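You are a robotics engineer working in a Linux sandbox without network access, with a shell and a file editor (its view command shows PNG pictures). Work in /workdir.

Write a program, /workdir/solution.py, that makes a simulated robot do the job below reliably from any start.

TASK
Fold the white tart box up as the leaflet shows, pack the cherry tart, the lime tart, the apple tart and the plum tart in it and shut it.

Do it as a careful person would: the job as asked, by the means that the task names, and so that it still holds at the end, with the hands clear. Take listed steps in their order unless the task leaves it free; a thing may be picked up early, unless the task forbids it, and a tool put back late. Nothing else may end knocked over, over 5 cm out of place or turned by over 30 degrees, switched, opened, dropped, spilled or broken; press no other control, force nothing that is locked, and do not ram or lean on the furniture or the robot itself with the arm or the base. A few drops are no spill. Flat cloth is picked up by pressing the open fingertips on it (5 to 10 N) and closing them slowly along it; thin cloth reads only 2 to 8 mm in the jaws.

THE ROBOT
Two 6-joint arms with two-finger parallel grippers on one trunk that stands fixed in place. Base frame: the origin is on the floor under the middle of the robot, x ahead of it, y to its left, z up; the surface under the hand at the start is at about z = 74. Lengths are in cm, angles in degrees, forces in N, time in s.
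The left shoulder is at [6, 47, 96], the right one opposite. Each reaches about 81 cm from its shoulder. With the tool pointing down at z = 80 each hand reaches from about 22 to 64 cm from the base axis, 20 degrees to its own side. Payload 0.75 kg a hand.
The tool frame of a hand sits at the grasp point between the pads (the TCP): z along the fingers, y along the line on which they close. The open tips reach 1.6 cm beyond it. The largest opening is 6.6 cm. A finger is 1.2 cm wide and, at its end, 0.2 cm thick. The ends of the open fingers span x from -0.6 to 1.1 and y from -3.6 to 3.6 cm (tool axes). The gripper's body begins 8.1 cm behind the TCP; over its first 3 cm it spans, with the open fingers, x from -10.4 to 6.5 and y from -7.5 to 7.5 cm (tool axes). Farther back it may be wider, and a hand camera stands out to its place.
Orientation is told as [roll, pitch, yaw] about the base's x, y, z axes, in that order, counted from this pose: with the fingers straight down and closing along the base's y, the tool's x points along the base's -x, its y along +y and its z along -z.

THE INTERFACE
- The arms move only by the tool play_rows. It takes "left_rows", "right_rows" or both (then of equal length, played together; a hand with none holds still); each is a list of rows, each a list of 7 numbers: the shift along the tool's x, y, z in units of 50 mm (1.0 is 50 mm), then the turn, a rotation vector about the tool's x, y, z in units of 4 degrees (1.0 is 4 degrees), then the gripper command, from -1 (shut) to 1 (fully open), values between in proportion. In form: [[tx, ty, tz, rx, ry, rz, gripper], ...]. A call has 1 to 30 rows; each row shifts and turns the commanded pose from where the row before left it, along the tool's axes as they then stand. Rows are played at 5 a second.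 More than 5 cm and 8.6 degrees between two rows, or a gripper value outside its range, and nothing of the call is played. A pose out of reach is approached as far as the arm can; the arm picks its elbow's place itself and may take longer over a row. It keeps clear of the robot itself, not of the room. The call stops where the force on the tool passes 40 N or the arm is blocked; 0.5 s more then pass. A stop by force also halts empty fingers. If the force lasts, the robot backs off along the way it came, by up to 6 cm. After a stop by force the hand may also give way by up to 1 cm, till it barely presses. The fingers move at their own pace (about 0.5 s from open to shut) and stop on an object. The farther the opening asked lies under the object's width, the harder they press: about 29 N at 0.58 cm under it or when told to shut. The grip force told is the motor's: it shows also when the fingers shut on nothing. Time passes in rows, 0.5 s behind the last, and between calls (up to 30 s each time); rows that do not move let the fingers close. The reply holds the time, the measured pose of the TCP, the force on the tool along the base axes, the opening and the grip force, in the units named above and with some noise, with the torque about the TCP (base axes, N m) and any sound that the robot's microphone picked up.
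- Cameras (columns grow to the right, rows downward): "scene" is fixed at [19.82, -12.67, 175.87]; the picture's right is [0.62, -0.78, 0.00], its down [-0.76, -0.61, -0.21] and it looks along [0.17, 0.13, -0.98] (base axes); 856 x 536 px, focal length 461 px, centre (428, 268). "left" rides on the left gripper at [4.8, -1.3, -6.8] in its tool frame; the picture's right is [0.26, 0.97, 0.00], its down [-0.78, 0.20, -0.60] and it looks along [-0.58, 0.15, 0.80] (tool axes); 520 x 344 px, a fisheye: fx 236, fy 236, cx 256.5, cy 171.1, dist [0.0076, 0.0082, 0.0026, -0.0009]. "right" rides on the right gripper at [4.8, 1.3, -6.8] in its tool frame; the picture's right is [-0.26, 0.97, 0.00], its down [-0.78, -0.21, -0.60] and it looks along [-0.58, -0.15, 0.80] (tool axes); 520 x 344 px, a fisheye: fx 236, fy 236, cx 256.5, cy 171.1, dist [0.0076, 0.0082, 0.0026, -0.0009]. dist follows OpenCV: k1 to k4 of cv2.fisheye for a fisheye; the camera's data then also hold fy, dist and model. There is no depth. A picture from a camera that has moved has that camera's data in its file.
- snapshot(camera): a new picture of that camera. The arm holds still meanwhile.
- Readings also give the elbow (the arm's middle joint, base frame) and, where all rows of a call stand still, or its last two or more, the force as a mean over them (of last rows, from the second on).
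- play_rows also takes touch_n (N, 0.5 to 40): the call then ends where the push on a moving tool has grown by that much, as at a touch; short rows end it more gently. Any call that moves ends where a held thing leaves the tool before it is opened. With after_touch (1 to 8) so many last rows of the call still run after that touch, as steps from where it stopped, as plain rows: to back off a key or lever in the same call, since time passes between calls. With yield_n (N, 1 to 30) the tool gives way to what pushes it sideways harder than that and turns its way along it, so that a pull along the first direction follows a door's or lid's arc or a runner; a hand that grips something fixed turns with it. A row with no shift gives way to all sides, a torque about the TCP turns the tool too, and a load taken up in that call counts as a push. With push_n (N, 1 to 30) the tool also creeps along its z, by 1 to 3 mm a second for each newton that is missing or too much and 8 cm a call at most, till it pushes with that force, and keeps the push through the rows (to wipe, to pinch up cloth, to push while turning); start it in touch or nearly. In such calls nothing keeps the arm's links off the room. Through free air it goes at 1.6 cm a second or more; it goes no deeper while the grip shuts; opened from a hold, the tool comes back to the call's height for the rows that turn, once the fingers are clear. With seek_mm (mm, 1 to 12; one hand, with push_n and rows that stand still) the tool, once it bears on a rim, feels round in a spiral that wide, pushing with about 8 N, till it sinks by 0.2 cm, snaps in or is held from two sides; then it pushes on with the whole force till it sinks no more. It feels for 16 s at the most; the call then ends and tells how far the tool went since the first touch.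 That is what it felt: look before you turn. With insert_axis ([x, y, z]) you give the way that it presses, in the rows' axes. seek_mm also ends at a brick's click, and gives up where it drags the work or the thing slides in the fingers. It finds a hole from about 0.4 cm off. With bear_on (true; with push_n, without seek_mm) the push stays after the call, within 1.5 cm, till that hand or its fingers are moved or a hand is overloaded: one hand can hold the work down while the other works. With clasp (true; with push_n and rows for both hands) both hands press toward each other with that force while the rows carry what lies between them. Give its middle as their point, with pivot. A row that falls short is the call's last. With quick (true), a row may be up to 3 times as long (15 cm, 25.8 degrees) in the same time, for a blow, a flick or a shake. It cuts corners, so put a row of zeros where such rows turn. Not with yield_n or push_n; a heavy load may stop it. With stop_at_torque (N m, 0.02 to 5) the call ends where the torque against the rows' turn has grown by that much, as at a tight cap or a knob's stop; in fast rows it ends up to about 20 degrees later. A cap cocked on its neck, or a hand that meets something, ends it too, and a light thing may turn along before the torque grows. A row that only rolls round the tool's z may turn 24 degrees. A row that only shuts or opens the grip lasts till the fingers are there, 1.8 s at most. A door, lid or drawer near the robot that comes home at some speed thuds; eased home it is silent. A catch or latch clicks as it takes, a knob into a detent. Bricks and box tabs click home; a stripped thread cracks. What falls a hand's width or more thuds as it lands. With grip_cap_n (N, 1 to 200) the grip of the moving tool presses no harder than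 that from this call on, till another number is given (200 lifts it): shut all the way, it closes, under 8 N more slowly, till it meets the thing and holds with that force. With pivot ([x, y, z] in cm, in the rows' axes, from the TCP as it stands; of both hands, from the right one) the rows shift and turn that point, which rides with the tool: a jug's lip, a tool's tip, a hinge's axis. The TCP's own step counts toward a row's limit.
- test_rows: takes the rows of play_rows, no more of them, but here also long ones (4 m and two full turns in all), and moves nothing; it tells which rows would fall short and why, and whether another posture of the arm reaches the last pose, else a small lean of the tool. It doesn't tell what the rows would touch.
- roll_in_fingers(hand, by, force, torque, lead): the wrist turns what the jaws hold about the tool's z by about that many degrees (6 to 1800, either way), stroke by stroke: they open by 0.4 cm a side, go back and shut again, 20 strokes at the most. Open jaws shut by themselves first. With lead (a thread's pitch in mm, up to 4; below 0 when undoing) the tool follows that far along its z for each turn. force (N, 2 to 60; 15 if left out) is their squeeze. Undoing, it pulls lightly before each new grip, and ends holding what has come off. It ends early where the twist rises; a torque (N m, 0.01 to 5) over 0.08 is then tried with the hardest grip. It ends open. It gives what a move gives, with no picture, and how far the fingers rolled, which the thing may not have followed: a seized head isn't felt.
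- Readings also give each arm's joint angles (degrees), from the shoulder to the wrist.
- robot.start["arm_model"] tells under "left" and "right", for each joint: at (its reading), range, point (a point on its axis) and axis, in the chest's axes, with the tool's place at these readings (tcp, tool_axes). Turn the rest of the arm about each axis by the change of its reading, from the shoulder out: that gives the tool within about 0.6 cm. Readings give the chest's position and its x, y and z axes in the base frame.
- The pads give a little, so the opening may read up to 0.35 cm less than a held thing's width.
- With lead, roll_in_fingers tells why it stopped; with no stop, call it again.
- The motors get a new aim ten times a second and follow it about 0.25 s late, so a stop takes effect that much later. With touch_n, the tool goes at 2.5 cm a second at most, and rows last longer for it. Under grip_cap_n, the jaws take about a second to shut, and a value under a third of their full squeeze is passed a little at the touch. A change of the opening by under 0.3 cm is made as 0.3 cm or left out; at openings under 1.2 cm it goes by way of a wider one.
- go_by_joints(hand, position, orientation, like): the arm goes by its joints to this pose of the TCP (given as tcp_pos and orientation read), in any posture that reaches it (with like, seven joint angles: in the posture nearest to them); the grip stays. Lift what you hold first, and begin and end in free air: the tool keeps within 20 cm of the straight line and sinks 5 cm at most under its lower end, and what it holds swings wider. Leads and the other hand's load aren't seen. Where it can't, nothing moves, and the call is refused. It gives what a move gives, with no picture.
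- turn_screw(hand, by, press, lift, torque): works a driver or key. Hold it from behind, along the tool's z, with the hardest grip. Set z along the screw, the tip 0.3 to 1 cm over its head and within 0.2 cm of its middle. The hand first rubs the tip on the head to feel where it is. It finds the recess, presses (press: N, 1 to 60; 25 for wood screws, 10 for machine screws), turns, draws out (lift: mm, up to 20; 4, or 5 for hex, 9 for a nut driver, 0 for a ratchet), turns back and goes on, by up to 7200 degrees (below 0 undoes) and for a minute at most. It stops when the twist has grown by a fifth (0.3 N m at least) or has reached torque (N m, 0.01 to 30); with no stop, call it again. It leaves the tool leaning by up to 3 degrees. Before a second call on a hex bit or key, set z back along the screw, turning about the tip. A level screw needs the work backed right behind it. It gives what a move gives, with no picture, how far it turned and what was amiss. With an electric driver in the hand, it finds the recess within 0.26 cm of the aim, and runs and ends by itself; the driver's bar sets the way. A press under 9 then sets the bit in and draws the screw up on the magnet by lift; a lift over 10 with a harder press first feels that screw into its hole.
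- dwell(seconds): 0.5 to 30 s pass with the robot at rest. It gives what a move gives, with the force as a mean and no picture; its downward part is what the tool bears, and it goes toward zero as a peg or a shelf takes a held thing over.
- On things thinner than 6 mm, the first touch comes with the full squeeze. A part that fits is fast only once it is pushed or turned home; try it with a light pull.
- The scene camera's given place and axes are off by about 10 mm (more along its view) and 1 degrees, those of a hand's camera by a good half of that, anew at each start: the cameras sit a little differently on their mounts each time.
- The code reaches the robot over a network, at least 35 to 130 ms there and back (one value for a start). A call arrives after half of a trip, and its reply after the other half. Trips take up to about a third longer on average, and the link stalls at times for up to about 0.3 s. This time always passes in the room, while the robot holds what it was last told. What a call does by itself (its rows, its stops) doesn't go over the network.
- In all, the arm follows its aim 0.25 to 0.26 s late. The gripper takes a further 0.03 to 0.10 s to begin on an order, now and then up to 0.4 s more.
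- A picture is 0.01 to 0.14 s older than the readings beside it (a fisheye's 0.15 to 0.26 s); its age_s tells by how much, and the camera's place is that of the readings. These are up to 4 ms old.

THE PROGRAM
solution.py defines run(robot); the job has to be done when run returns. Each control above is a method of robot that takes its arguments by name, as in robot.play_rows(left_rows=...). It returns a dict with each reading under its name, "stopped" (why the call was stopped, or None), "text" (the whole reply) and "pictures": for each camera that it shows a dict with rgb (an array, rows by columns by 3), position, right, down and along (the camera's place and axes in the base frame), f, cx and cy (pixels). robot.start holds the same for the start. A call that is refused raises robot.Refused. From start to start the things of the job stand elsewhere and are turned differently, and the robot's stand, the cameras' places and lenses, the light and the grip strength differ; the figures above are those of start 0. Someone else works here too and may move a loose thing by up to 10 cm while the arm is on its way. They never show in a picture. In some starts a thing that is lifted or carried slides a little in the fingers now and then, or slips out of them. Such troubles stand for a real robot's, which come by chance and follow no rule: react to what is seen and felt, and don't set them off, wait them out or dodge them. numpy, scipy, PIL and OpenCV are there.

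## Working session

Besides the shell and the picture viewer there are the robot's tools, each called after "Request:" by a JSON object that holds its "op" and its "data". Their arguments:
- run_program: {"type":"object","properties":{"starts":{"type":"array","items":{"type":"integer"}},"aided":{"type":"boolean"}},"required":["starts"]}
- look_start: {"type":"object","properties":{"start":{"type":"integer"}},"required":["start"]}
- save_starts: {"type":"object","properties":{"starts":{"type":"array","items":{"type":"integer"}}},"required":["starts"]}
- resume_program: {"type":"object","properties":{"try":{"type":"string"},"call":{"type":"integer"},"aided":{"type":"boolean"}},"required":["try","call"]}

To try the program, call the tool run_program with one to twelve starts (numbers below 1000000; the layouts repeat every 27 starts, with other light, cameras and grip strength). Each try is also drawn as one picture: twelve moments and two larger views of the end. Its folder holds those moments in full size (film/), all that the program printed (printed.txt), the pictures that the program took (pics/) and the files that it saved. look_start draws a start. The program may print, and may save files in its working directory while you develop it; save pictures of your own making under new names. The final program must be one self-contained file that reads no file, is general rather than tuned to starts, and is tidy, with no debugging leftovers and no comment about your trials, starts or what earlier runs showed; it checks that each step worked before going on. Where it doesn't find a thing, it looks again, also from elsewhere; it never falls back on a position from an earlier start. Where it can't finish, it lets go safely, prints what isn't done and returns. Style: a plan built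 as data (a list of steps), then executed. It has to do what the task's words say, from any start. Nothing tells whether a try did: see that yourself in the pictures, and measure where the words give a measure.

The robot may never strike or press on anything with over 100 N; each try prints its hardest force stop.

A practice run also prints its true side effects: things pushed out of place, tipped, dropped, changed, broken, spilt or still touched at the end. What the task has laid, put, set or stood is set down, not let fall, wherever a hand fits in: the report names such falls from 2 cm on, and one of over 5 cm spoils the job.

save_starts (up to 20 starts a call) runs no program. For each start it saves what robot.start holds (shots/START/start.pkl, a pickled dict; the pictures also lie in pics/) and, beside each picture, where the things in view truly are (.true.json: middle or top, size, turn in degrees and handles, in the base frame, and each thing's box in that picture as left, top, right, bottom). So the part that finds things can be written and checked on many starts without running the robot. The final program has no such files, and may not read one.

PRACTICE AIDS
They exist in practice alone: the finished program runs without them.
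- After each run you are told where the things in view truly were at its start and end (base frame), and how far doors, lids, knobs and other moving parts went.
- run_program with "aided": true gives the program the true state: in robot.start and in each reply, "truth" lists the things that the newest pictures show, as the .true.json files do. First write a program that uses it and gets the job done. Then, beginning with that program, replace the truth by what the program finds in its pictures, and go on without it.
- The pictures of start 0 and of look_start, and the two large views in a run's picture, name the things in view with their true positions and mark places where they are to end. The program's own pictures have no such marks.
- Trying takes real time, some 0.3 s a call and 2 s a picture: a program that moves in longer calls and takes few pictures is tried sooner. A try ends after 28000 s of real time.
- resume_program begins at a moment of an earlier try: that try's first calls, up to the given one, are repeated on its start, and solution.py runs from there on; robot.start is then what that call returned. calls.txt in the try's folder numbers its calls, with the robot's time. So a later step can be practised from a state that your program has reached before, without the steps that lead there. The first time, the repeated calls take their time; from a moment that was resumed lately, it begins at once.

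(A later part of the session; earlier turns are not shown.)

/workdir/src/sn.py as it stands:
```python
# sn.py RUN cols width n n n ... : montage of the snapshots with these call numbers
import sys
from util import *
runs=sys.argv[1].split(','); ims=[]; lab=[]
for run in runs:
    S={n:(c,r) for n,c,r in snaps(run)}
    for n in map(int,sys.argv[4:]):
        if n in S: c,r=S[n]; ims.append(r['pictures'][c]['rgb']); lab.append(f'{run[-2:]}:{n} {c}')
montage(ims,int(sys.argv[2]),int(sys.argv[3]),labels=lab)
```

Request:
{"op": "run_program", "data": {"starts": [16,19,100], "aided": true}}

```text
start 16: the program ran to its end; ended at 233 s after 124 calls; force stops 1, the hardest at 40 N; side effects: none; picture: runs/029_start16/film.png
truly, at the start (base frame, cm): white tart box middle [48.7, 0.1, 74.1], turned -170.0 degrees; cherry tart middle [42.4, 27.7, 74.9], turned 16.0 degrees; white tart box inside top [48.7, -0.1, 74.3], turned -170.0 degrees; lime tart middle [43.8, -39.7, 74.9], turned 109.0 degrees; apple tart middle [60.5, 24.3, 74.9], turned 118.0 degrees; plum tart middle [54.1, -40.0, 74.9], turned -162.0 degrees; white tart box right front ear middle [36.3, 8.8, 74.1], turned to -0.0 degrees (shut 90.0, open 0.0); white tart box inner wall middle [45.8, 16.3, 74.1], turned to -0.0 degrees (shut 90.0, open 0.0); white tart box wall top middle [46.3, 13.5, 74.1], turned to -0.0 degrees (shut 90.0, open 0.0); white tart box front wall middle [46.8, 10.7, 74.1], turned to -0.0 degrees (shut 90.0, open 0.0); white tart box right side middle [38.1, -1.7, 74.1], turned to -0.0 degrees (shut 90.0, open 0.0); white tart box right back ear middle [39.9, -12.3, 74.1], turned to 0.0 degrees (shut 90.0, open 0.0); white tart box right lid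 wing middle [42.8, -22.5, 74.1], turned to 0.0 degrees (shut 90.0, open 0.0); white tart box back wall middle [50.5, -10.5, 74.1], turned to -0.0 degrees (shut 90.0, open 0.0); white tart box left front ear middle [57.4, 12.5, 74.1], turned to -0.0 degrees (shut 90.0, open 0.0); white tart box lid middle [52.2, -20.5, 74.1], turned to 0.0 degrees (shut 90.0, open 0.0)
truly, at the end (base frame, cm): white tart box middle [46.8, 4.9, 74.2], turned -156.0 degrees; cherry tart middle [42.4, 27.7, 74.9], turned 16.0 degrees; white tart box inside top [46.8, 4.8, 74.3], turned -156.0 degrees; lime tart middle [43.8, -39.7, 74.9], turned 109.0 degrees; apple tart middle [60.5, 24.3, 74.9], turned 118.0 degrees; plum tart middle [54.1, -40.0, 74.9], turned -162.0 degrees; hand wheel middle [40.3, 39.8, 75.7], turned -90.0 degrees; white tart box inner wall middle [40.2, 20.0, 74.2], turned to 0.9 degrees (shut 90.0, open 0.0); white tart box right front ear middle [34.4, 11.2, 76.6], turned to -1.3 degrees (shut 90.0, open 0.0); white tart box wall top middle [41.3, 17.4, 74.2], turned to -0.1 degrees (shut 90.0, open 0.0); thumb nut middle [37.3, 50.5, 74.7], turned -90.0 degrees; white tart box right lid wing middle [46.5, -18.4, 74.2], turned to 0.5 degrees (shut 90.0, open 0.0); white tart box front wall middle [42.5, 14.8, 74.2], turned to 0.1 degrees (shut 90.0, open 0.0); drain bung middle [51.8, 37.0, 77.1], turned -90.0 degrees; white tart box left front ear middle [50.5, 18.3, 76.6], turned to 1.5 degrees (shut 90.0, open 0.0); white tart box right back ear middle [43.1, -8.3, 76.6], turned to 1.4 degrees (shut 90.0, open 0.0)
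truly, parts that move: white tart box right front ear turns from 90 (shut) to 0 (open) degrees: -0 at the start, -1.5 to 14.7 on the way, -1.3 at the end; white tart box inner wall turns from 90 (shut) to 0 (open) degrees: -0 at the start, -0 to 1.5 on the way, 0.9 at the end; white tart box wall top turns from 90 (shut) to 0 (open) degrees: -0 at the start, -0.1 to 2.5 on the way, -0.1 at the end; white tart box front wall turns from 90 (shut) to 0 (open) degrees: -0 at the start, -5.2 to 0.8 on the way, 0.1 at the end; white tart box right side turns from 90 (shut) to 0 (open) degrees: -0 at the start, -0 to 126.3 on the way, 76.4 at the end; white tart box right back ear turns from 90 (shut) to 0 (open) degrees: 0 at the start, -1 to 1.5 on the way, 1.4 at the end; white tart box right lid wing turns from 90 (shut) to 0 (open) degrees: 0 at the start, 0 to 0.5 on the way, 0.5 at the end; white tart box back wall turns from 90 (shut) to 0 (open) degrees: -0 at the start, -0.2 to 1.4 on the way, -0 at the end

start 19: the program ran to its end; ended at 157 s after 92 calls; force stops 2, the hardest at 42 N; side effects: none; picture: runs/029_start19/film.png
truly, at the start (base frame, cm): white tart box middle [46.2, 0.7, 74.1], turned 179.0 degrees; cherry tart middle [32.0, 30.9, 74.9], turned 63.0 degrees; white tart box inside top [46.2, 0.5, 74.3], turned 179.0 degrees; lime tart middle [30.0, -32.7, 74.9], turned 111.0 degrees; apple tart middle [50.0, 27.5, 74.9], turned 12.0 degrees; plum tart middle [62.6, -31.4, 74.9], turned 45.0 degrees; white tart box right back ear middle [35.3, -9.8, 74.1], turned to 0.0 degrees (shut 90.0, open 0.0); white tart box right front ear middle [35.7, 11.7, 74.1], turned to -0.0 degrees (shut 90.0, open 0.0); white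 tart box right lid wing middle [36.1, -20.4, 74.1], turned to 0.0 degrees (shut 90.0, open 0.0); white tart box back wall middle [46.0, -10.0, 74.1], turned to -0.0 degrees (shut 90.0, open 0.0); white tart box right side middle [35.5, 0.9, 74.1], turned to -0.0 degrees (shut 90.0, open 0.0); white tart box lid middle [45.7, -20.2, 74.1], turned to 0.0 degrees (shut 90.0, open 0.0); white tart box inner wall middle [46.6, 17.1, 74.1], turned to 0.0 degrees (shut 90.0, open 0.0); white tart box wall top middle [46.5, 14.3, 74.1], turned to -0.0 degrees (shut 90.0, open 0.0); white tart box front wall middle [46.4, 11.4, 74.1], turned to -0.0 degrees (shut 90.0, open 0.0); white tart box lid flap middle [45.5, -30.0, 74.1], turned to 0.0 degrees (shut 90.0, open 0.0)
truly, at the end (base frame, cm): white tart box middle [44.7, 1.1, 74.1], turned 176.0 degrees; cherry tart middle [32.0, 30.9, 74.9], turned 63.0 degrees; white tart box inside top [44.7, 0.9, 74.3], turned 176.0 degrees; lime tart middle [30.0, -32.7, 74.9], turned 111.0 degrees; apple tart middle [50.0, 27.5, 74.9], turned 12.0 degrees; plum tart middle [62.6, -31.4, 74.9], turned 45.0 degrees; white tart box right side middle [34.7, 1.8, 75.9], turned to 42.2 degrees (shut 90.0, open 0.0); white tart box right front ear middle [35.5, 12.5, 75.9], turned to 1.2 degrees (shut 90.0, open 0.0); white tart box front wall middle [45.5, 11.8, 74.2], turned to 0.3 degrees (shut 90.0, open 0.0); white tart box wall top middle [45.7, 14.7, 74.2], turned to 0.1 degrees (shut 90.0, open 0.0); white tart box inner wall middle [45.8, 17.5, 74.2], turned to -0.1 degrees (shut 90.0, open 0.0); white tart box right back ear middle [34.0, -8.9, 75.9], turned to 0.2 degrees (shut 90.0, open 0.0); white tart box left side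 middle [53.6, 0.5, 76.6], turned to 73.4 degrees (shut 90.0, open 0.0); white tart box left front ear middle [54.4, 11.2, 76.6], turned to -0.9 degrees (shut 90.0, open 0.0); white tart box back wall middle [44.0, -9.6, 74.1], turned to 0.0 degrees (shut 90.0, open 0.0); white tart box left back ear middle [52.9, -10.2, 76.6], turned to -0.9 degrees (shut 90.0, open 0.0)
truly, parts that move: white tart box right back ear turns from 90 (shut) to 0 (open) degrees: 0 at the start, 0 to 0.2 on the way, 0.2 at the end; white tart box right front ear turns from 90 (shut) to 0 (open) degrees: -0 at the start, -0 to 1.9 on the way, 1.2 at the end; white tart box right lid wing turns from 90 (shut) to 0 (open) degrees: 0 at the start, 0 to 1.4 on the way, 1.4 at the end; white tart box back wall turns from 90 (shut) to 0 (open) degrees: -0 at the start, -0.1 to 1.7 on the way, 0 at the end; white tart box right side turns from 90 (shut) to 0 (open) degrees: -0 at the start, -0 to 114.6 on the way, 42.2 at the end; white tart box lid turns from 90 (shut) to 0 (open) degrees: 0 at the start, 0 to 0.1 on the way, -0 at the end; white tart box inner wall turns from 90 (shut) to 0 (open) degrees: 0 at the start, -0.1 to 0 on the way, -0.1 at the end; white tart box wall top turns from 90 (shut) to 0 (open) degrees: -0 at the start, -0 to 0.6 on the way, 0.1 at the end
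FAILED the side- would not fold

start 100: the program ran to its end; ended at 77 s after 49 calls; force stops 2, the hardest at 45 N; side effects: tart box lid is still touched; picture: runs/029_start100/film.png
truly, at the start (base frame, cm): white tart box middle [46.2, 0.7, 74.1], turned 179.0 degrees; cherry tart middle [32.0, 30.9, 74.9], turned 63.0 degrees; white tart box inside top [46.2, 0.5, 74.3], turned 179.0 degrees; lime tart middle [30.0, -32.7, 74.9], turned 111.0 degrees; apple tart middle [50.0, 27.5, 74.9], turned 12.0 degrees; plum tart middle [62.6, -31.4, 74.9], turned 45.0 degrees; white tart box right lid wing middle [36.1, -20.4, 74.1], turned to 0.0 degrees (shut 90.0, open 0.0); white tart box right back ear middle [35.3, -9.8, 74.1], turned to 0.0 degrees (shut 90.0, open 0.0); white tart box right front ear middle [35.7, 11.7, 74.1], turned to -0.0 degrees (shut 90.0, open 0.0); white tart box right side middle [35.5, 0.9, 74.1], turned to -0.0 degrees (shut 90.0, open 0.0); white tart box lid middle [45.7, -20.2, 74.1], turned to 0.0 degrees (shut 90.0, open 0.0); white tart box back wall middle [46.0, -10.0, 74.1], turned to -0.0 degrees (shut 90.0, open 0.0); white tart box front wall middle [46.4, 11.4, 74.1], turned to -0.0 degrees (shut 90.0, open 0.0); white tart box wall top middle [46.5, 14.3, 74.1], turned to -0.0 degrees (shut 90.0, open 0.0); white tart box lid flap middle [45.5, -30.0, 74.1], turned to 0.0 degrees (shut 90.0, open 0.0); white tart box inner wall middle [46.6, 17.1, 74.1], turned to 0.0 degrees (shut 90.0, open 0.0)
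truly, at the end (base frame, cm): white tart box middle [43.4, -1.0, 76.5], turned 175.0 degrees; cherry tart middle [32.0, 30.9, 74.9], turned 63.0 degrees; white tart box inside top [43.4, -1.1, 76.6], turned 175.0 degrees; lime tart middle [30.0, -32.7, 74.9], turned 111.0 degrees; apple tart middle [50.0, 27.5, 74.9], turned 12.0 degrees; plum tart middle [62.6, -31.4, 74.9], turned 45.0 degrees; white tart box lid middle [41.7, -21.8, 77.4], turned to -3.4 degrees (shut 90.0, open 0.0); white tart box left lid wing middle [51.3, -22.9, 76.4], turned to 0.7 degrees (shut 90.0, open 0.0); white tart box back wall middle [42.6, -11.6, 77.3], turned to -1.6 degrees (shut 90.0, open 0.0); white tart box lid flap middle [40.9, -31.5, 77.3], turned to 0.6 degrees (shut 90.0, open 0.0); white tart box right lid wing middle [32.1, -21.3, 78.4], turned to 0.6 degrees (shut 90.0, open 0.0); white tart box left back ear middle [53.2, -12.5, 76.2], turned to 0.1 degrees (shut 90.0, open 0.0); white tart box right back ear middle [32.0, -10.7, 78.4], turned to 0.0 degrees (shut 90.0, open 0.0); white tart box left side middle [54.0, -1.8, 75.4], turned to 0.1 degrees (shut 90.0, open 0.0); white tart box right side middle [32.8, -0.1, 77.6], turned to 0.1 degrees (shut 90.0, open 0.0); hand wheel middle [30.3, 44.8, 75.7], turned -90.0 degrees
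truly, parts that move: white tart box right lid wing turns from 90 (shut) to 0 (open) degrees: 0 at the start, 0 to 0.6 on the way, 0.6 at the end; white tart box right back ear turns from 90 (shut) to 0 (open) degrees: 0 at the start, 0 to 0 on the way, 0 at the end; white tart box right front ear turns from 90 (shut) to 0 (open) degrees: -0 at the start, -0 to -0 on the way, -0 at the end; white tart box right side turns from 90 (shut) to 0 (open) degrees: -0 at the start, -0 to 0.1 on the way, 0.1 at the end; white tart box lid turns from 90 (shut) to 0 (open) degrees: 0 at the start, -3.4 to 0.1 on the way, -3.4 at the end; white tart box back wall turns from 90 (shut) to 0 (open) degrees: -0 at the start, -1.6 to -0 on the way, -1.6 at the end; white tart box front wall turns from 90 (shut) to 0 (open) degrees: -0 at the start, -0 to -0 on the way, -0 at the end; white tart box wall top turns from 90 (shut) to 0 (open) degrees: -0 at the start, -0 to -0 on the way, -0 at the end
```

```bash
cd /workdir/runs; awk '/STEP 1/,0' 029_start100/log.txt | grep -v -e SEE -e ' 4.  ] off' -e ' 2.  ] off' | cut -c1-170 | sed 's/want//'; awk '/STEP 2/,/STEP 6/' 029_start16/log.txt | grep -v -e 'right TRUTH' -e '11.  ] off'| cut -c1-170 | sed 's/want//;s/TRUTH//' | head -90
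```

```text
STEP 1 after call 12 t=12 press_test []
[13] t=17 l  [-19.8   29.82  21.6 ] off [-0.11 -0.09  0.09] r [-0.5 -0.1 -0. ] F [ 4. -3.  0.] T [ 0.   -0.02 -0.09] w 6.59 gf 0.1
[15] t=23 r  [  0.65 -21.     0.3 ] off [-0.16 -0.09  0.24] r [-0.4  0.   0. ] F [-4. -2. 36.] T [-0.19 -0.16 -0.26] w 6.5 gf 0.0
RESULT 0 26 0
   [17] right TRUTH ([46.0, 0.6, 74.2], -2.0, 0) {}
[19] t=31 r  [  0.65 -21.     0.3 ] off [-0.11  0.27  0.22] r [ 1.   0.3 -0.6] F [-4. -2. 26.] T [-0.23  0.59  0.08] w 6.37 gf 0.0
RESULT 44 18 0
   [21] right TRUTH ([45.7, 0.2, 74.2], -2.0, 0) {}
[23] t=38 r  [  0.65 -21.     0.3 ] off [-0.11  0.1   0.2 ] r [ 0.9  0.6 -1.1] F [-1. -4. 31.] T [-0.34  0.28  0.01] w 6.24 gf 0.1
RESULT 44 26 0
   [25] right TRUTH ([45.3, -0.1, 74.2], -3.0, 0) {}
[27] t=44 r  [ -0.35 -21.     0.3 ] off [-0.2   0.04  0.22] r [ 1.4  0.9 -1.5] F [11.  3. 19.] T [-0.13  0.04  0.03] w 6.29 gf 0.1
RESULT 44 18 1
   [29] right TRUTH ([44.1, -0.1, 74.2], -4.0, 0) {}
[31] t=50 r  [  1.65 -21.     0.3 ] off [-0.03  0.38  0.26] r [ 0.7  0.4 -0.2] F [-11.  -2.  24.] T [-0.08  0.74 -0.08] w 6.46 gf 0.2
RESULT 44 18 -1
   [33] right TRUTH ([44.9, -0.5, 74.2], -4.0, 0) {}
[35] t=57 r  [ -0.35 -21.     0.3 ] off [ 0.08 -0.05  0.19] r [ 1.6  0.9 -2. ] F [16.  2. 25.] T [-0.14  0.    0.22] w 6.18 gf 0.1
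RESULT 44 26 1
   [37] right TRUTH ([43.6, -0.6, 74.2], -5.0, 0) {}
   !! ['stopped in row 8 (right hand): the force on the tool passed its limit at 45 N (the readings are from after the stop); the commanded pose is now the measured one']
[39] t=62 r  [  1.65 -21.     0.3 ] off [-0.98  0.25  0.29] r [ 0.7  0.3 -0.6] F [-0.  0.  4.] T [0.04 0.2  0.01] w 6.54 gf 0.1
RESULT 44 26 -1
   [41] right TRUTH ([43.6, -0.6, 74.2], -5.0, 0) {}
   !! ['stopped in row 7 (right hand): the force on the tool passed its limit at 42 N (the readings are from after the stop); the commanded pose is now the measured one']
[43] t=68 r  [ -0.35 -21.     0.3 ] off [ 0.64 -0.45  0.28] r [-0.4  0.7 -0.6] F [-2. -2.  1.] T [ 0.12 -0.05 -0.05] w 6.59 gf 0.0
RESULT 20 26 1
   [45] right TRUTH ([43.6, -0.6, 74.2], -5.0, 0) {}
[47] t=76 r  [ -0.35 -21.     0.3 ] off [ 0.17 -0.18  0.12] r [ 0.7  0.6 -1. ] F [16.  4. 26.] T [-0.45 -0.08  0.32] w 6.13 gf 0.0
RESULT 55 26 1
   [49] right TRUTH ([43.4, -1.0, 76.5], -5.0, 8) {'back': -1.6, 'lid': -3.4}
STEP 2 after call 49 t=77
STEP 2 after call 16 t=23 crease_panel ['side+', 80, 1, 6.5]
[17] t=25 r  [-12.65 -33.68  21.6 ] off [ 0.04  0.05 -0.04] r [ 0.3 -0.5  0.2] F [4. 4. 0.] T [-0.01 -0.06  0.1 ] w 6.6 gf 0.1
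[18] t=26 l  [ 2.45  6.05 12.6 ] off [ 0.    0.22 -0.2 ] r [ 0.4  0.2 -0.2] F [-6.  6.  0.] T [-0.05 -0.06  0.07] w 6.6 gf 0.1
   [19] left  ([38.9, 3.0, 74.2], 1.0, 0) {}
   SEE [38.82  2.82  1.38] {} 0.69
[21] t=29 l  [7.89 6.5  0.26] off [-0.2   0.25  0.39] r [ 0.4  0.3 -0. ] F [-11.   8.  26.] T [ 0.28 -0.52  0.19] w 6.46 gf 0.1
[22] t=32 l  [7.1 6.5 0.3] off [ 0.24  0.25 -0.08] r [-1.2  1.3  1.7] F [ 8. -4. 14.] T [ 0.    0.01 -0.06] w 4.97 gf 0.0
   [24] left  ([38.5, 2.9, 74.2], 2.0, 0) {'front ear+': 1.2}
   SEE [38.35  2.73  2.48] {} 0.68
[26] t=38 l  [7.89 6.5  0.26] off [-0.19  0.29  0.15] r [0.7 0.6 0.1] F [-3.  1. 25.] T [ 0.22 -0.49  0.27] w 6.43 gf 0.1
[27] t=41 l  [7.1 6.5 0.3] off [ 0.16  0.31 -0.03] r [-1.   1.2  2. ] F [ 6. -2. 17.] T [ 0.07  0.15 -0.01] w 5.05 gf 0.1
   [29] left  ([38.3, 2.6, 74.2], 5.0, 0) {'side+': 14.4, 'front ear+': 1.2}
   SEE [38.13  2.5   5.43] {'side+': 14.1} 0.65
[31] t=48 l  [7.77 6.5  0.26] off [-0.09  0.28  0.12] r [ 0.7  0.2 -0.1] F [-5.  5. 22.] T [ 0.13 -0.5   0.15] w 6.49 gf 0.1
[32] t=51 l  [6.98 6.5  0.3 ] off [0.39 0.22 0.02] r [-1.3  0.8  1.8] F [ 7. -4. 17.] T [0.05 0.06 0.02] w 4.93 gf 3.3
   [34] left  ([37.7, 2.4, 74.2], 8.0, 0) {'side+': 32.0, 'front ear+': 1.1}
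   SEE [37.6   2.26  8.4 ] {'side+': 33.1} 0.73
[36] t=57 l  [7.14 6.5  0.26] off [0.03 0.21 0.07] r [ 0.6  0.  -0.2] F [-4.  3. 22.] T [ 0.15 -0.53  0.22] w 6.5 gf 0.0
[37] t=60 l  [6.35 6.5  0.3 ] off [ 0.06  0.15 -0.12] r [-0.9  1.2  1.8] F [ 5. -1. 19.] T [ 0.02  0.21 -0.04] w 3.49 gf 0.0
   [39] left  ([37.6, 2.4, 74.2], 8.0, 0) {'side+': 68.5, 'front ear+': -1.3, 'back ear+': -1.3}
   SEE [37.51  2.3   8.84] {'side+': 69.2} 0.78
[41] t=70 l  [4.71 6.5  0.26] off [0.12 0.26 0.09] r [ 0.4 -0.1 -0.3] F [-3.  2. 23.] T [ 0.12 -0.53  0.26] w 6.51 gf 0.1
[42] t=72 l  [3.92 6.5  0.3 ] off [0.01 0.3  0.  ] r [-0.5  0.7  1.4] F [ 5. -2. 10.] T [ 0.02  0.1  -0.07] w 3.29 gf 3.2
   [44] left  ([37.1, 2.2, 74.1], 9.0, 0) {'side+': 74.6, 'front ear+': -1.3, 'back ear+': -1.3}
   SEE [37.05  2.03  9.65] {'side+': 75.3} 0.78
STEP 3 after call 45 t=78 drag_box [40, 2.5]
[46] t=82 l  [-3. 11.  2.] off [-0.08 -0.1  -0.05] r [-0.3  0.   0.1] F [ 1. -2.  2.] T [ 0.06 -0.    0.07] w 3.1 gf 0.1
[46] t=82 r  [ -3. -19.   2.] off [-0.04  0.05 -0.16] r [-0.1  0.3  0.3] F [-1. -1.  2.] T [-0.04  0.04 -0.01] w 3.0 gf 0.0
   [48] left  ([39.6, 2.1, 74.2], 2.0, 0) {'front ear+': -1.3, 'back ear+': -1.3}
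   SEE [39.62  2.08  2.7 ] {'side+': 74.5} 0.75
STEP 4 after call 49 t=87 crease_panel ['side-', 80, 1, 4]
[50] t=89 r  [-14.16 -32.45  21.6 ] off [-0.14  0.07  0.07] r [ 0.3 -0.4  0.4] F [3. 4. 0.] T [ 0.02 -0.07  0.08] w 6.6 gf 0.0
[51] t=91 l  [-2.45  3.55 12.6 ] off [-0.29 -0.04 -0.1 ] r [ 0.3  0.2 -0.2] F [-2.  5.  1.] T [ 0.02  0.09 -0.06] w 6.6 gf 0.1
   [52] left  ([39.6, 2.1, 74.2], 2.0, 0) {'side+': 74.3, 'front ear+': -1.3, 'back ear+': -1.3}
   SEE [39.54  2.01  2.7 ] {'side+': 74.7} 0.72
[54] t=94 l  [-7.89  4.    0.26] off [-0.02  0.29  0.01] r [ 0.5 -0.2  0. ] F [ 1. -2. 20.] T [ 0.3  -0.71  0.07] w 6.6 gf 0.1
[55] t=97 l  [-7.1  4.   0.3] off [0.11 0.21 0.03] r [ 0.9 -1.4 -1. ] F [-10.   7.  24.] T [ 0.27 -0.33  0.31] w 5.45 gf 4.7
   [57] left  ([39.7, 2.1, 74.1], 2.0, 0) {'side+': 74.2, 'side-': 22.1, 'front ear+': -1.2, 'back ear+': -1.3}
   SEE [39.6   1.97  2.74] {'side+': 74.8, 'side-': 22.2} 0.74
[59] t=103 l  [-7.56  4.    0.26] off [-0.05  0.25  0.02] r [ 0.6 -0.   0. ] F [-1. -0. 21.] T [ 0.23 -0.68 -0.07] w 6.58 gf 0.0
[60] t=106 l  [-6.77  4.    0.3 ] off [ 0.17  0.2  -0.01] r [ 0.6 -1.2 -1.2] F [-9.  6. 23.] T [-0.03 -0.18  0.  ] w 4.6 gf 7.9
   [62] left  ([39.8, 2.0, 74.2], 3.0, 0) {'side+': 74.2, 'side-': 37.7, 'front ear+': -1.2, 'back ear+': -1.3}
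   SEE [39.78  1.9   2.92] {'side+': 74.9, 'side-': 37.1} 0.82
[64] t=112 l  [-6.94  4.    0.26] off [0.03 0.35 0.02] r [ 0.4 -0.1  0. ] F [ 2. -0. 23.] T [ 0.37 -0.8   0.09] w 6.54 gf 0.2
[65] t=115 l  [-6.15  4.    0.3 ] off [ 0.33  0.31 -0.18] r [ 0.9 -1.  -0.8] F [-10.   8.  23.] T [ 0.14 -0.32  0.06] w 2.86 gf 0.2
   !!EASE 66 left [-0.9  5. ] [-44.44  82.61  26.16 -31.54 102.36  44.52]
   !! ['left hand out of reach, approached as far as the arm can: row 5 (row 5: joint 2 at its end (1 is at the shoulder); short by 0.3 cm and 0.0 degrees)']
   !!EASE 67 left [-0.3  0. ] [-44.8   80.81  28.8  -30.19 101.38  44.71]
   !!FLOOR 67 left 0.3
   !! ['stopped in row 3 (left hand): the force on the tool passed its limit at 40 N (the readings are from after the stop); the commanded pose is now the measured one']
[67] t=118 l  [-5.72  3.83 12.  ] off [-0.42 -0.53 -8.06] r [-1.   1.3 -0.3] F [ 2. -1.  5.] T [ 0.05 -0.16  0.04] w 6.51 gf 0.1
   !!EASE 68 left [-0.3  2. ] [-44.8   80.81  28.8  -30.19 101.38  44.71]
   !!FLOOR 68 left 0.3
[68] t=121 l  [-5.72  3.83 12.  ] off [-0.11  0.21 -0.78] r [ 0.6  0.4 -0. ] F [-1.  1. -3.] T [-0.07 -0.1  -0.04] w 6.59 gf 0.0
   [69] left  ([41.2, 1.5, 74.1], 1.0, 0) {'side+': 73.7, 'side-': 64.0, 'front ear+': -1.1, 'back ear+': -1.1}
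   SEE [41.09  1.28  1.69] {'side+': 75.8, 'side-': 62.1} 0.77
[71] t=125 l  [-5.28  4.    0.26] off [-0.02  0.29  0.01] r [ 0.4 -0.4  0. ] F [ 0. -0. 22.] T [ 0.21 -0.6   0.  ] w 6.57 gf 0.0
[72] t=127 l  [-4.49  4.    0.3 ] off [0.16 0.21 0.05] r [ 0.5 -1.3 -0.9] F [-7.  4. 20.] T [ 0.08 -0.24 -0.05] w 2.87 gf 4.8
   [74] left  ([41.7, 1.4, 74.1], 1.0, 0) {'side+': 73.5, 'side-': 72.7, 'front ear+': -1.0, 'front ear-': -1.0, 'back ear+': -1.0, 'back ear-': -1.0}
   SEE [41.66  1.36  1.5 ] {'side+': 75.1, 'side-': 70.5} 0.86
[76] t=136 l  [-4.6   4.    0.26] off [-0.17  0.3   0.06] r [0.4 0.  0.1] F [ 1.  2. 22.] T [ 0.13  0.65 -0.24] w 6.58 gf 0.0
[77] t=139 l  [-3.81  4.    0.3 ] off [0.13 0.17 0.01] r [ 0.5 -1.3 -0.6] F [-7.  5. 21.] T [ 0.09 -0.34  0.04] w 3.37 gf 0.6
   [79] left  ([42.3, 1.3, 74.1], 1.0, 0) {'side+': 73.3, 'side-': 76.4, 'front ear+': -1.0, 'back ear+': -1.0}
   SEE [42.27  1.15  1.14] {'side+': 74.3, 'side-': 75.4} 0.89
STEP 5 after call 80 t=144 park [1]
[81] t=148 l  [-14.68  30.15  21.6 ] off [-0.11  0.16  0.05] r [-0.5 -0.7  0.1] F [ 4. -3. -0.] T [ 0.05  0.11 -0.03] w 6.59 gf 0.0
STEP 6 after call 81 t=148 hold [-1, 0, -4]
```

```bash
cd /workdir/runs; awk '/STEP 6/,/STEP 9/' 029_start16/log.txt | cut -c1-180 | sed 's/want//;s/TRUTH//' | head -34; awk '/STEP 4/,0' 029_start19/log.txt | grep -e SEE -e '!!' -e 'left TRUTH' | cut -c1-150| head -30; cd ../src; python3 sn.py 029_start16 3 460 86 88 90 95 97 99
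```

```text
STEP 6 after call 81 t=148 hold [-1, 0, -4]
[82] t=151 r  [ 0. -4.  2.] off [-0.51  0.04 -0.41] r [-0.4  0.5  0.5] F [-2. -3.  2.] T [-0.07  0.06 -0.02] w 6.6 gf 0.1
[83] t=152 r  [ 0.  -4.   0.3] off [-0.45  0.03  0.08] r [-0.9 -0.   1.3] F [-6. -6. 24.] T [-0.13 -0.53 -0.31] w 6.52 gf 0.1
STEP 7 after call 83 t=152 fold_ear [1, 1]
[84] t=157 l  [14.6  11.3   9.52] off [-0.25 -0.04 -0.26] r [-0.1  0.6 -0.2] F [-11.   7.   0.] T [ 0.01 -0.15 -0.04] w 6.59 gf 0.1
[85] t=159 l  [4.5 9.3 2.3] off [ 2.24  2.23 -0.41] r [-0.  -0.6  2.8] F [16. -1. -5.] T [-0.03  0.02 -0.09] w 6.47 gf 0.1
   [86] right  ([42.2, 1.5, 74.3], 2.0, 1) {'front': -5.2, 'rim': 2.4, 'inner': 1.5, 'back': 1.4, 'side+': 111.1, 'side-': 76.4, 'front ear+': 16.3, 'back ear+': -1.0}
[87] t=161 l  [4.  3.8 2.3] off [2.31 2.02 0.35] r [-0.  -1.1  2.1] F [-2. 10.  5.] T [ 0.01 -0.02 -0.14] w 6.51 gf 0.1
   [88] right  ([42.1, 1.5, 74.1], 2.0, 0) {'inner': 1.4, 'side+': 130.4, 'side-': 76.3, 'back ear+': -1.0}
[89] t=166 l  [7.7 3.6 2.3] off [ 0.6   0.76 -0.13] r [0.3 0.  0.8] F [-7.  7.  3.] T [-0.06  0.01 -0.09] w 0.43 gf 0.1
   [90] right  ([42.1, 1.5, 74.1], 2.0, 0) {'inner': 1.4, 'side+': 103.5, 'side-': 76.3, 'front ear+': 1.4, 'back ear+': -1.0}
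[91] t=168 l  [3.5 3.6 9. ] off [-0.3   0.25 -1.03] r [ 0.8  1.  -0.3] F [-2.  0. -3.] T [-0.05 -0.08 -0.05] w 6.57 gf 0.1
   [92] right  ([41.9, 1.5, 74.1], 4.0, 0) {'inner': 1.0, 'side+': 75.1, 'side-': 76.2, 'front ear+': 1.5, 'back ear+': -1.0}
STEP 8 after call 92 t=168 fold_ear [1, -1]
[93] t=172 l  [-11.21  10.8    8.  ] off [0.1  0.11 0.06] r [-0.4 -0.2 -0.1] F [ 2. -2.  4.] T [0.06 0.11 0.04] w 6.57 gf 0.0
[94] t=174 l  [-4.5  9.3  2.3] off [-1.01  0.61 -0.3 ] r [ 1.1  1.  -0.3] F [-17.  18.  12.] T [-0.33 -0.71  0.45] w 6.38 gf 0.0
   [95] right  ([43.7, 0.3, 74.3], 0.0, 1) {'front': -4.4, 'rim': 2.5, 'inner': 1.0, 'back': 1.2, 'side+': 75.1, 'side-': 110.9, 'front ear-': 14.7, 'back ear+': -1.0}
[96] t=176 l  [-4.   3.8  2.3] off [-0.45  0.31 -0.29] r [ 0.6  0.2 -0.1] F [-6.  7.  3.] T [-0.03 -0.06  0.04] w 6.53 gf 0.0
   [97] right  ([45.4, -1.1, 74.2], -3.0, 0) {'inner': 1.0, 'side+': 75.0, 'side-': 111.1, 'front ear-': 4.0, 'back ear+': -1.0}
[98] t=180 l  [-7.7  3.6  2.3] off [-0.25  0.21 -0.42] r [0.5 0.4 0.3] F [ 2. -2. -4.] T [-0.04 -0.09  0.07] w 0.45 gf 0.0
   [99] right  ([45.4, -1.1, 74.1], -3.0, 0) {'inner': 1.0, 'side+': 75.0, 'side-': 76.4, 'front ear-': 1.4, 'back ear+': -1.0}
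[100] t=183 l  [-3.5  3.6  9. ] off [-0.34  0.12 -0.61] r [ 0.6  0.  -0.4] F [-1. -0. -4.] T [-0.1  -0.04  0.02] w 6.6 gf 0.1
   [101] right  ([45.3, -1.0, 74.1], -3.0, 0) {'side+': 75.0, 'side-': 76.4, 'front ear+': 1.5, 'front ear-': 1.3, 'back ear+': -1.0}
STEP 9 after call 101 t=183 park [-1]
   [51] left TRUTH ([39.5, 1.9, 74.2], 2.0, 0) {'side+': 74.5, 'front ear+': -1.3, 'back ear+': -1.3}
   SEE [39.67  2.09  2.24] {'side+': 74.9} 0.9
   [56] left TRUTH ([39.6, 1.8, 74.1], 2.0, 0) {'side+': 74.5, 'side-': 22.2, 'front ear+': -1.3, 'back ear+': -1.3}
   SEE [39.72  1.99  2.43] {'side+': 74.9, 'side-': 22.2} 0.92
   [61] left TRUTH ([39.7, 1.7, 74.2], 2.0, 0) {'side+': 74.4, 'side-': 37.8, 'front ear+': -1.2, 'back ear+': -1.3}
   SEE [39.84  1.94  2.55] {'side+': 74.9, 'side-': 37.0} 0.95
   !!EASE 65 left [-1.  5.] [-44.4   82.88  25.6  -31.37 102.81  44.7 ]
   !! ['left hand out of reach, approached as far as the arm can: row 2 (row 2: joint 2 at its end (1 is at the shoulder); short by 0.4 cm and 0.0 deg
   !!EASE 66 left [-0.1  0. ] [-45.24  80.26  29.41 -30.29 101.9   44.95]
   [67] left TRUTH ([41.1, 1.7, 74.1], 2.0, 0) {'side+': 74.0, 'side-': 59.2, 'front ear+': -1.1, 'back ear+': -1.1}
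   SEE [41.26  1.97  1.7 ] {'side+': 75.2, 'side-': 58.3} 0.96
   !! ['stopped in row 13 (left hand): the force on the tool passed its limit at 42 N (the readings are from after the stop); the commanded pose is no
   [71] left TRUTH ([41.1, 1.8, 74.2], 2.0, 0) {'side+': 73.9, 'side-': 21.3, 'front ear+': -1.1, 'front ear-': 1.0, 'back ear+': -1.1}
   SEE [41.29  1.96  1.65] {'side+': 75.8, 'side-': 20.4} 0.93
   [76] left TRUTH ([41.3, 1.7, 74.2], 2.0, 0) {'side+': 73.8, 'side-': 34.9, 'front ear+': -1.1, 'front ear-': 1.0, 'back ear+': -1.1}
   SEE [41.47  1.91  1.88] {'side+': 74.8, 'side-': 34.1} 0.95
   !!EASE 79 left [-1.1 10. ] [-44.21  83.41  22.42 -31.28 105.51  44.01]
   !!EASE 80 left [-3.3  5. ] [-43.45  89.81  11.41 -31.68 109.82  42.14]
   !! ['left hand out of reach, approached as far as the arm can: row 3 (row 3: joint 2 at its end (1 is at the shoulder); short by 0.5 cm and 0.0 deg
   !!EASE 81 left [-0.1  0. ] [-44.8   80.3   27.92 -28.33 101.12  45.14]
   [82] left TRUTH ([42.6, 1.8, 74.2], 1.0, 0) {'side+': 73.6, 'side-': 54.2, 'front ear-': 1.0, 'back ear+': -1.0}
   SEE [42.7   2.06  0.85] {'side+': 75.1, 'side-': 53.4} 0.95
   !! ['stopped in row 13 (left hand): the force on the tool passed its limit at 41 N (the readings are from after the stop); the commanded pose is no
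   [86] left TRUTH ([44.2, 1.1, 74.2], -3.0, 0) {'side+': 73.5, 'side-': 28.7, 'wing-': 1.4, 'front ear-': 1.3}
   SEE [44.36  1.32 -3.27] {'side+': 75.4, 'side-': 27.7} 0.92
   !!EASE 89 left [-4.4 10. ] [-43.25  93.1    2.08 -30.28 117.72  43.71]
   !! ['left hand out of reach, approached as far as the arm can: row 10 (row 10: joint 2 at its end (1 is at the shoulder); short by 0.4 cm and 5.0 d
   [91] left TRUTH ([44.7, 1.1, 74.1], -4.0, 0) {'side+': 73.4, 'side-': 42.2, 'front ear-': 1.2}
   SEE [44.91  1.31 -3.7 ] {'side+': 75.6, 'side-': 41.2} 0.91
(1380, 608)
```

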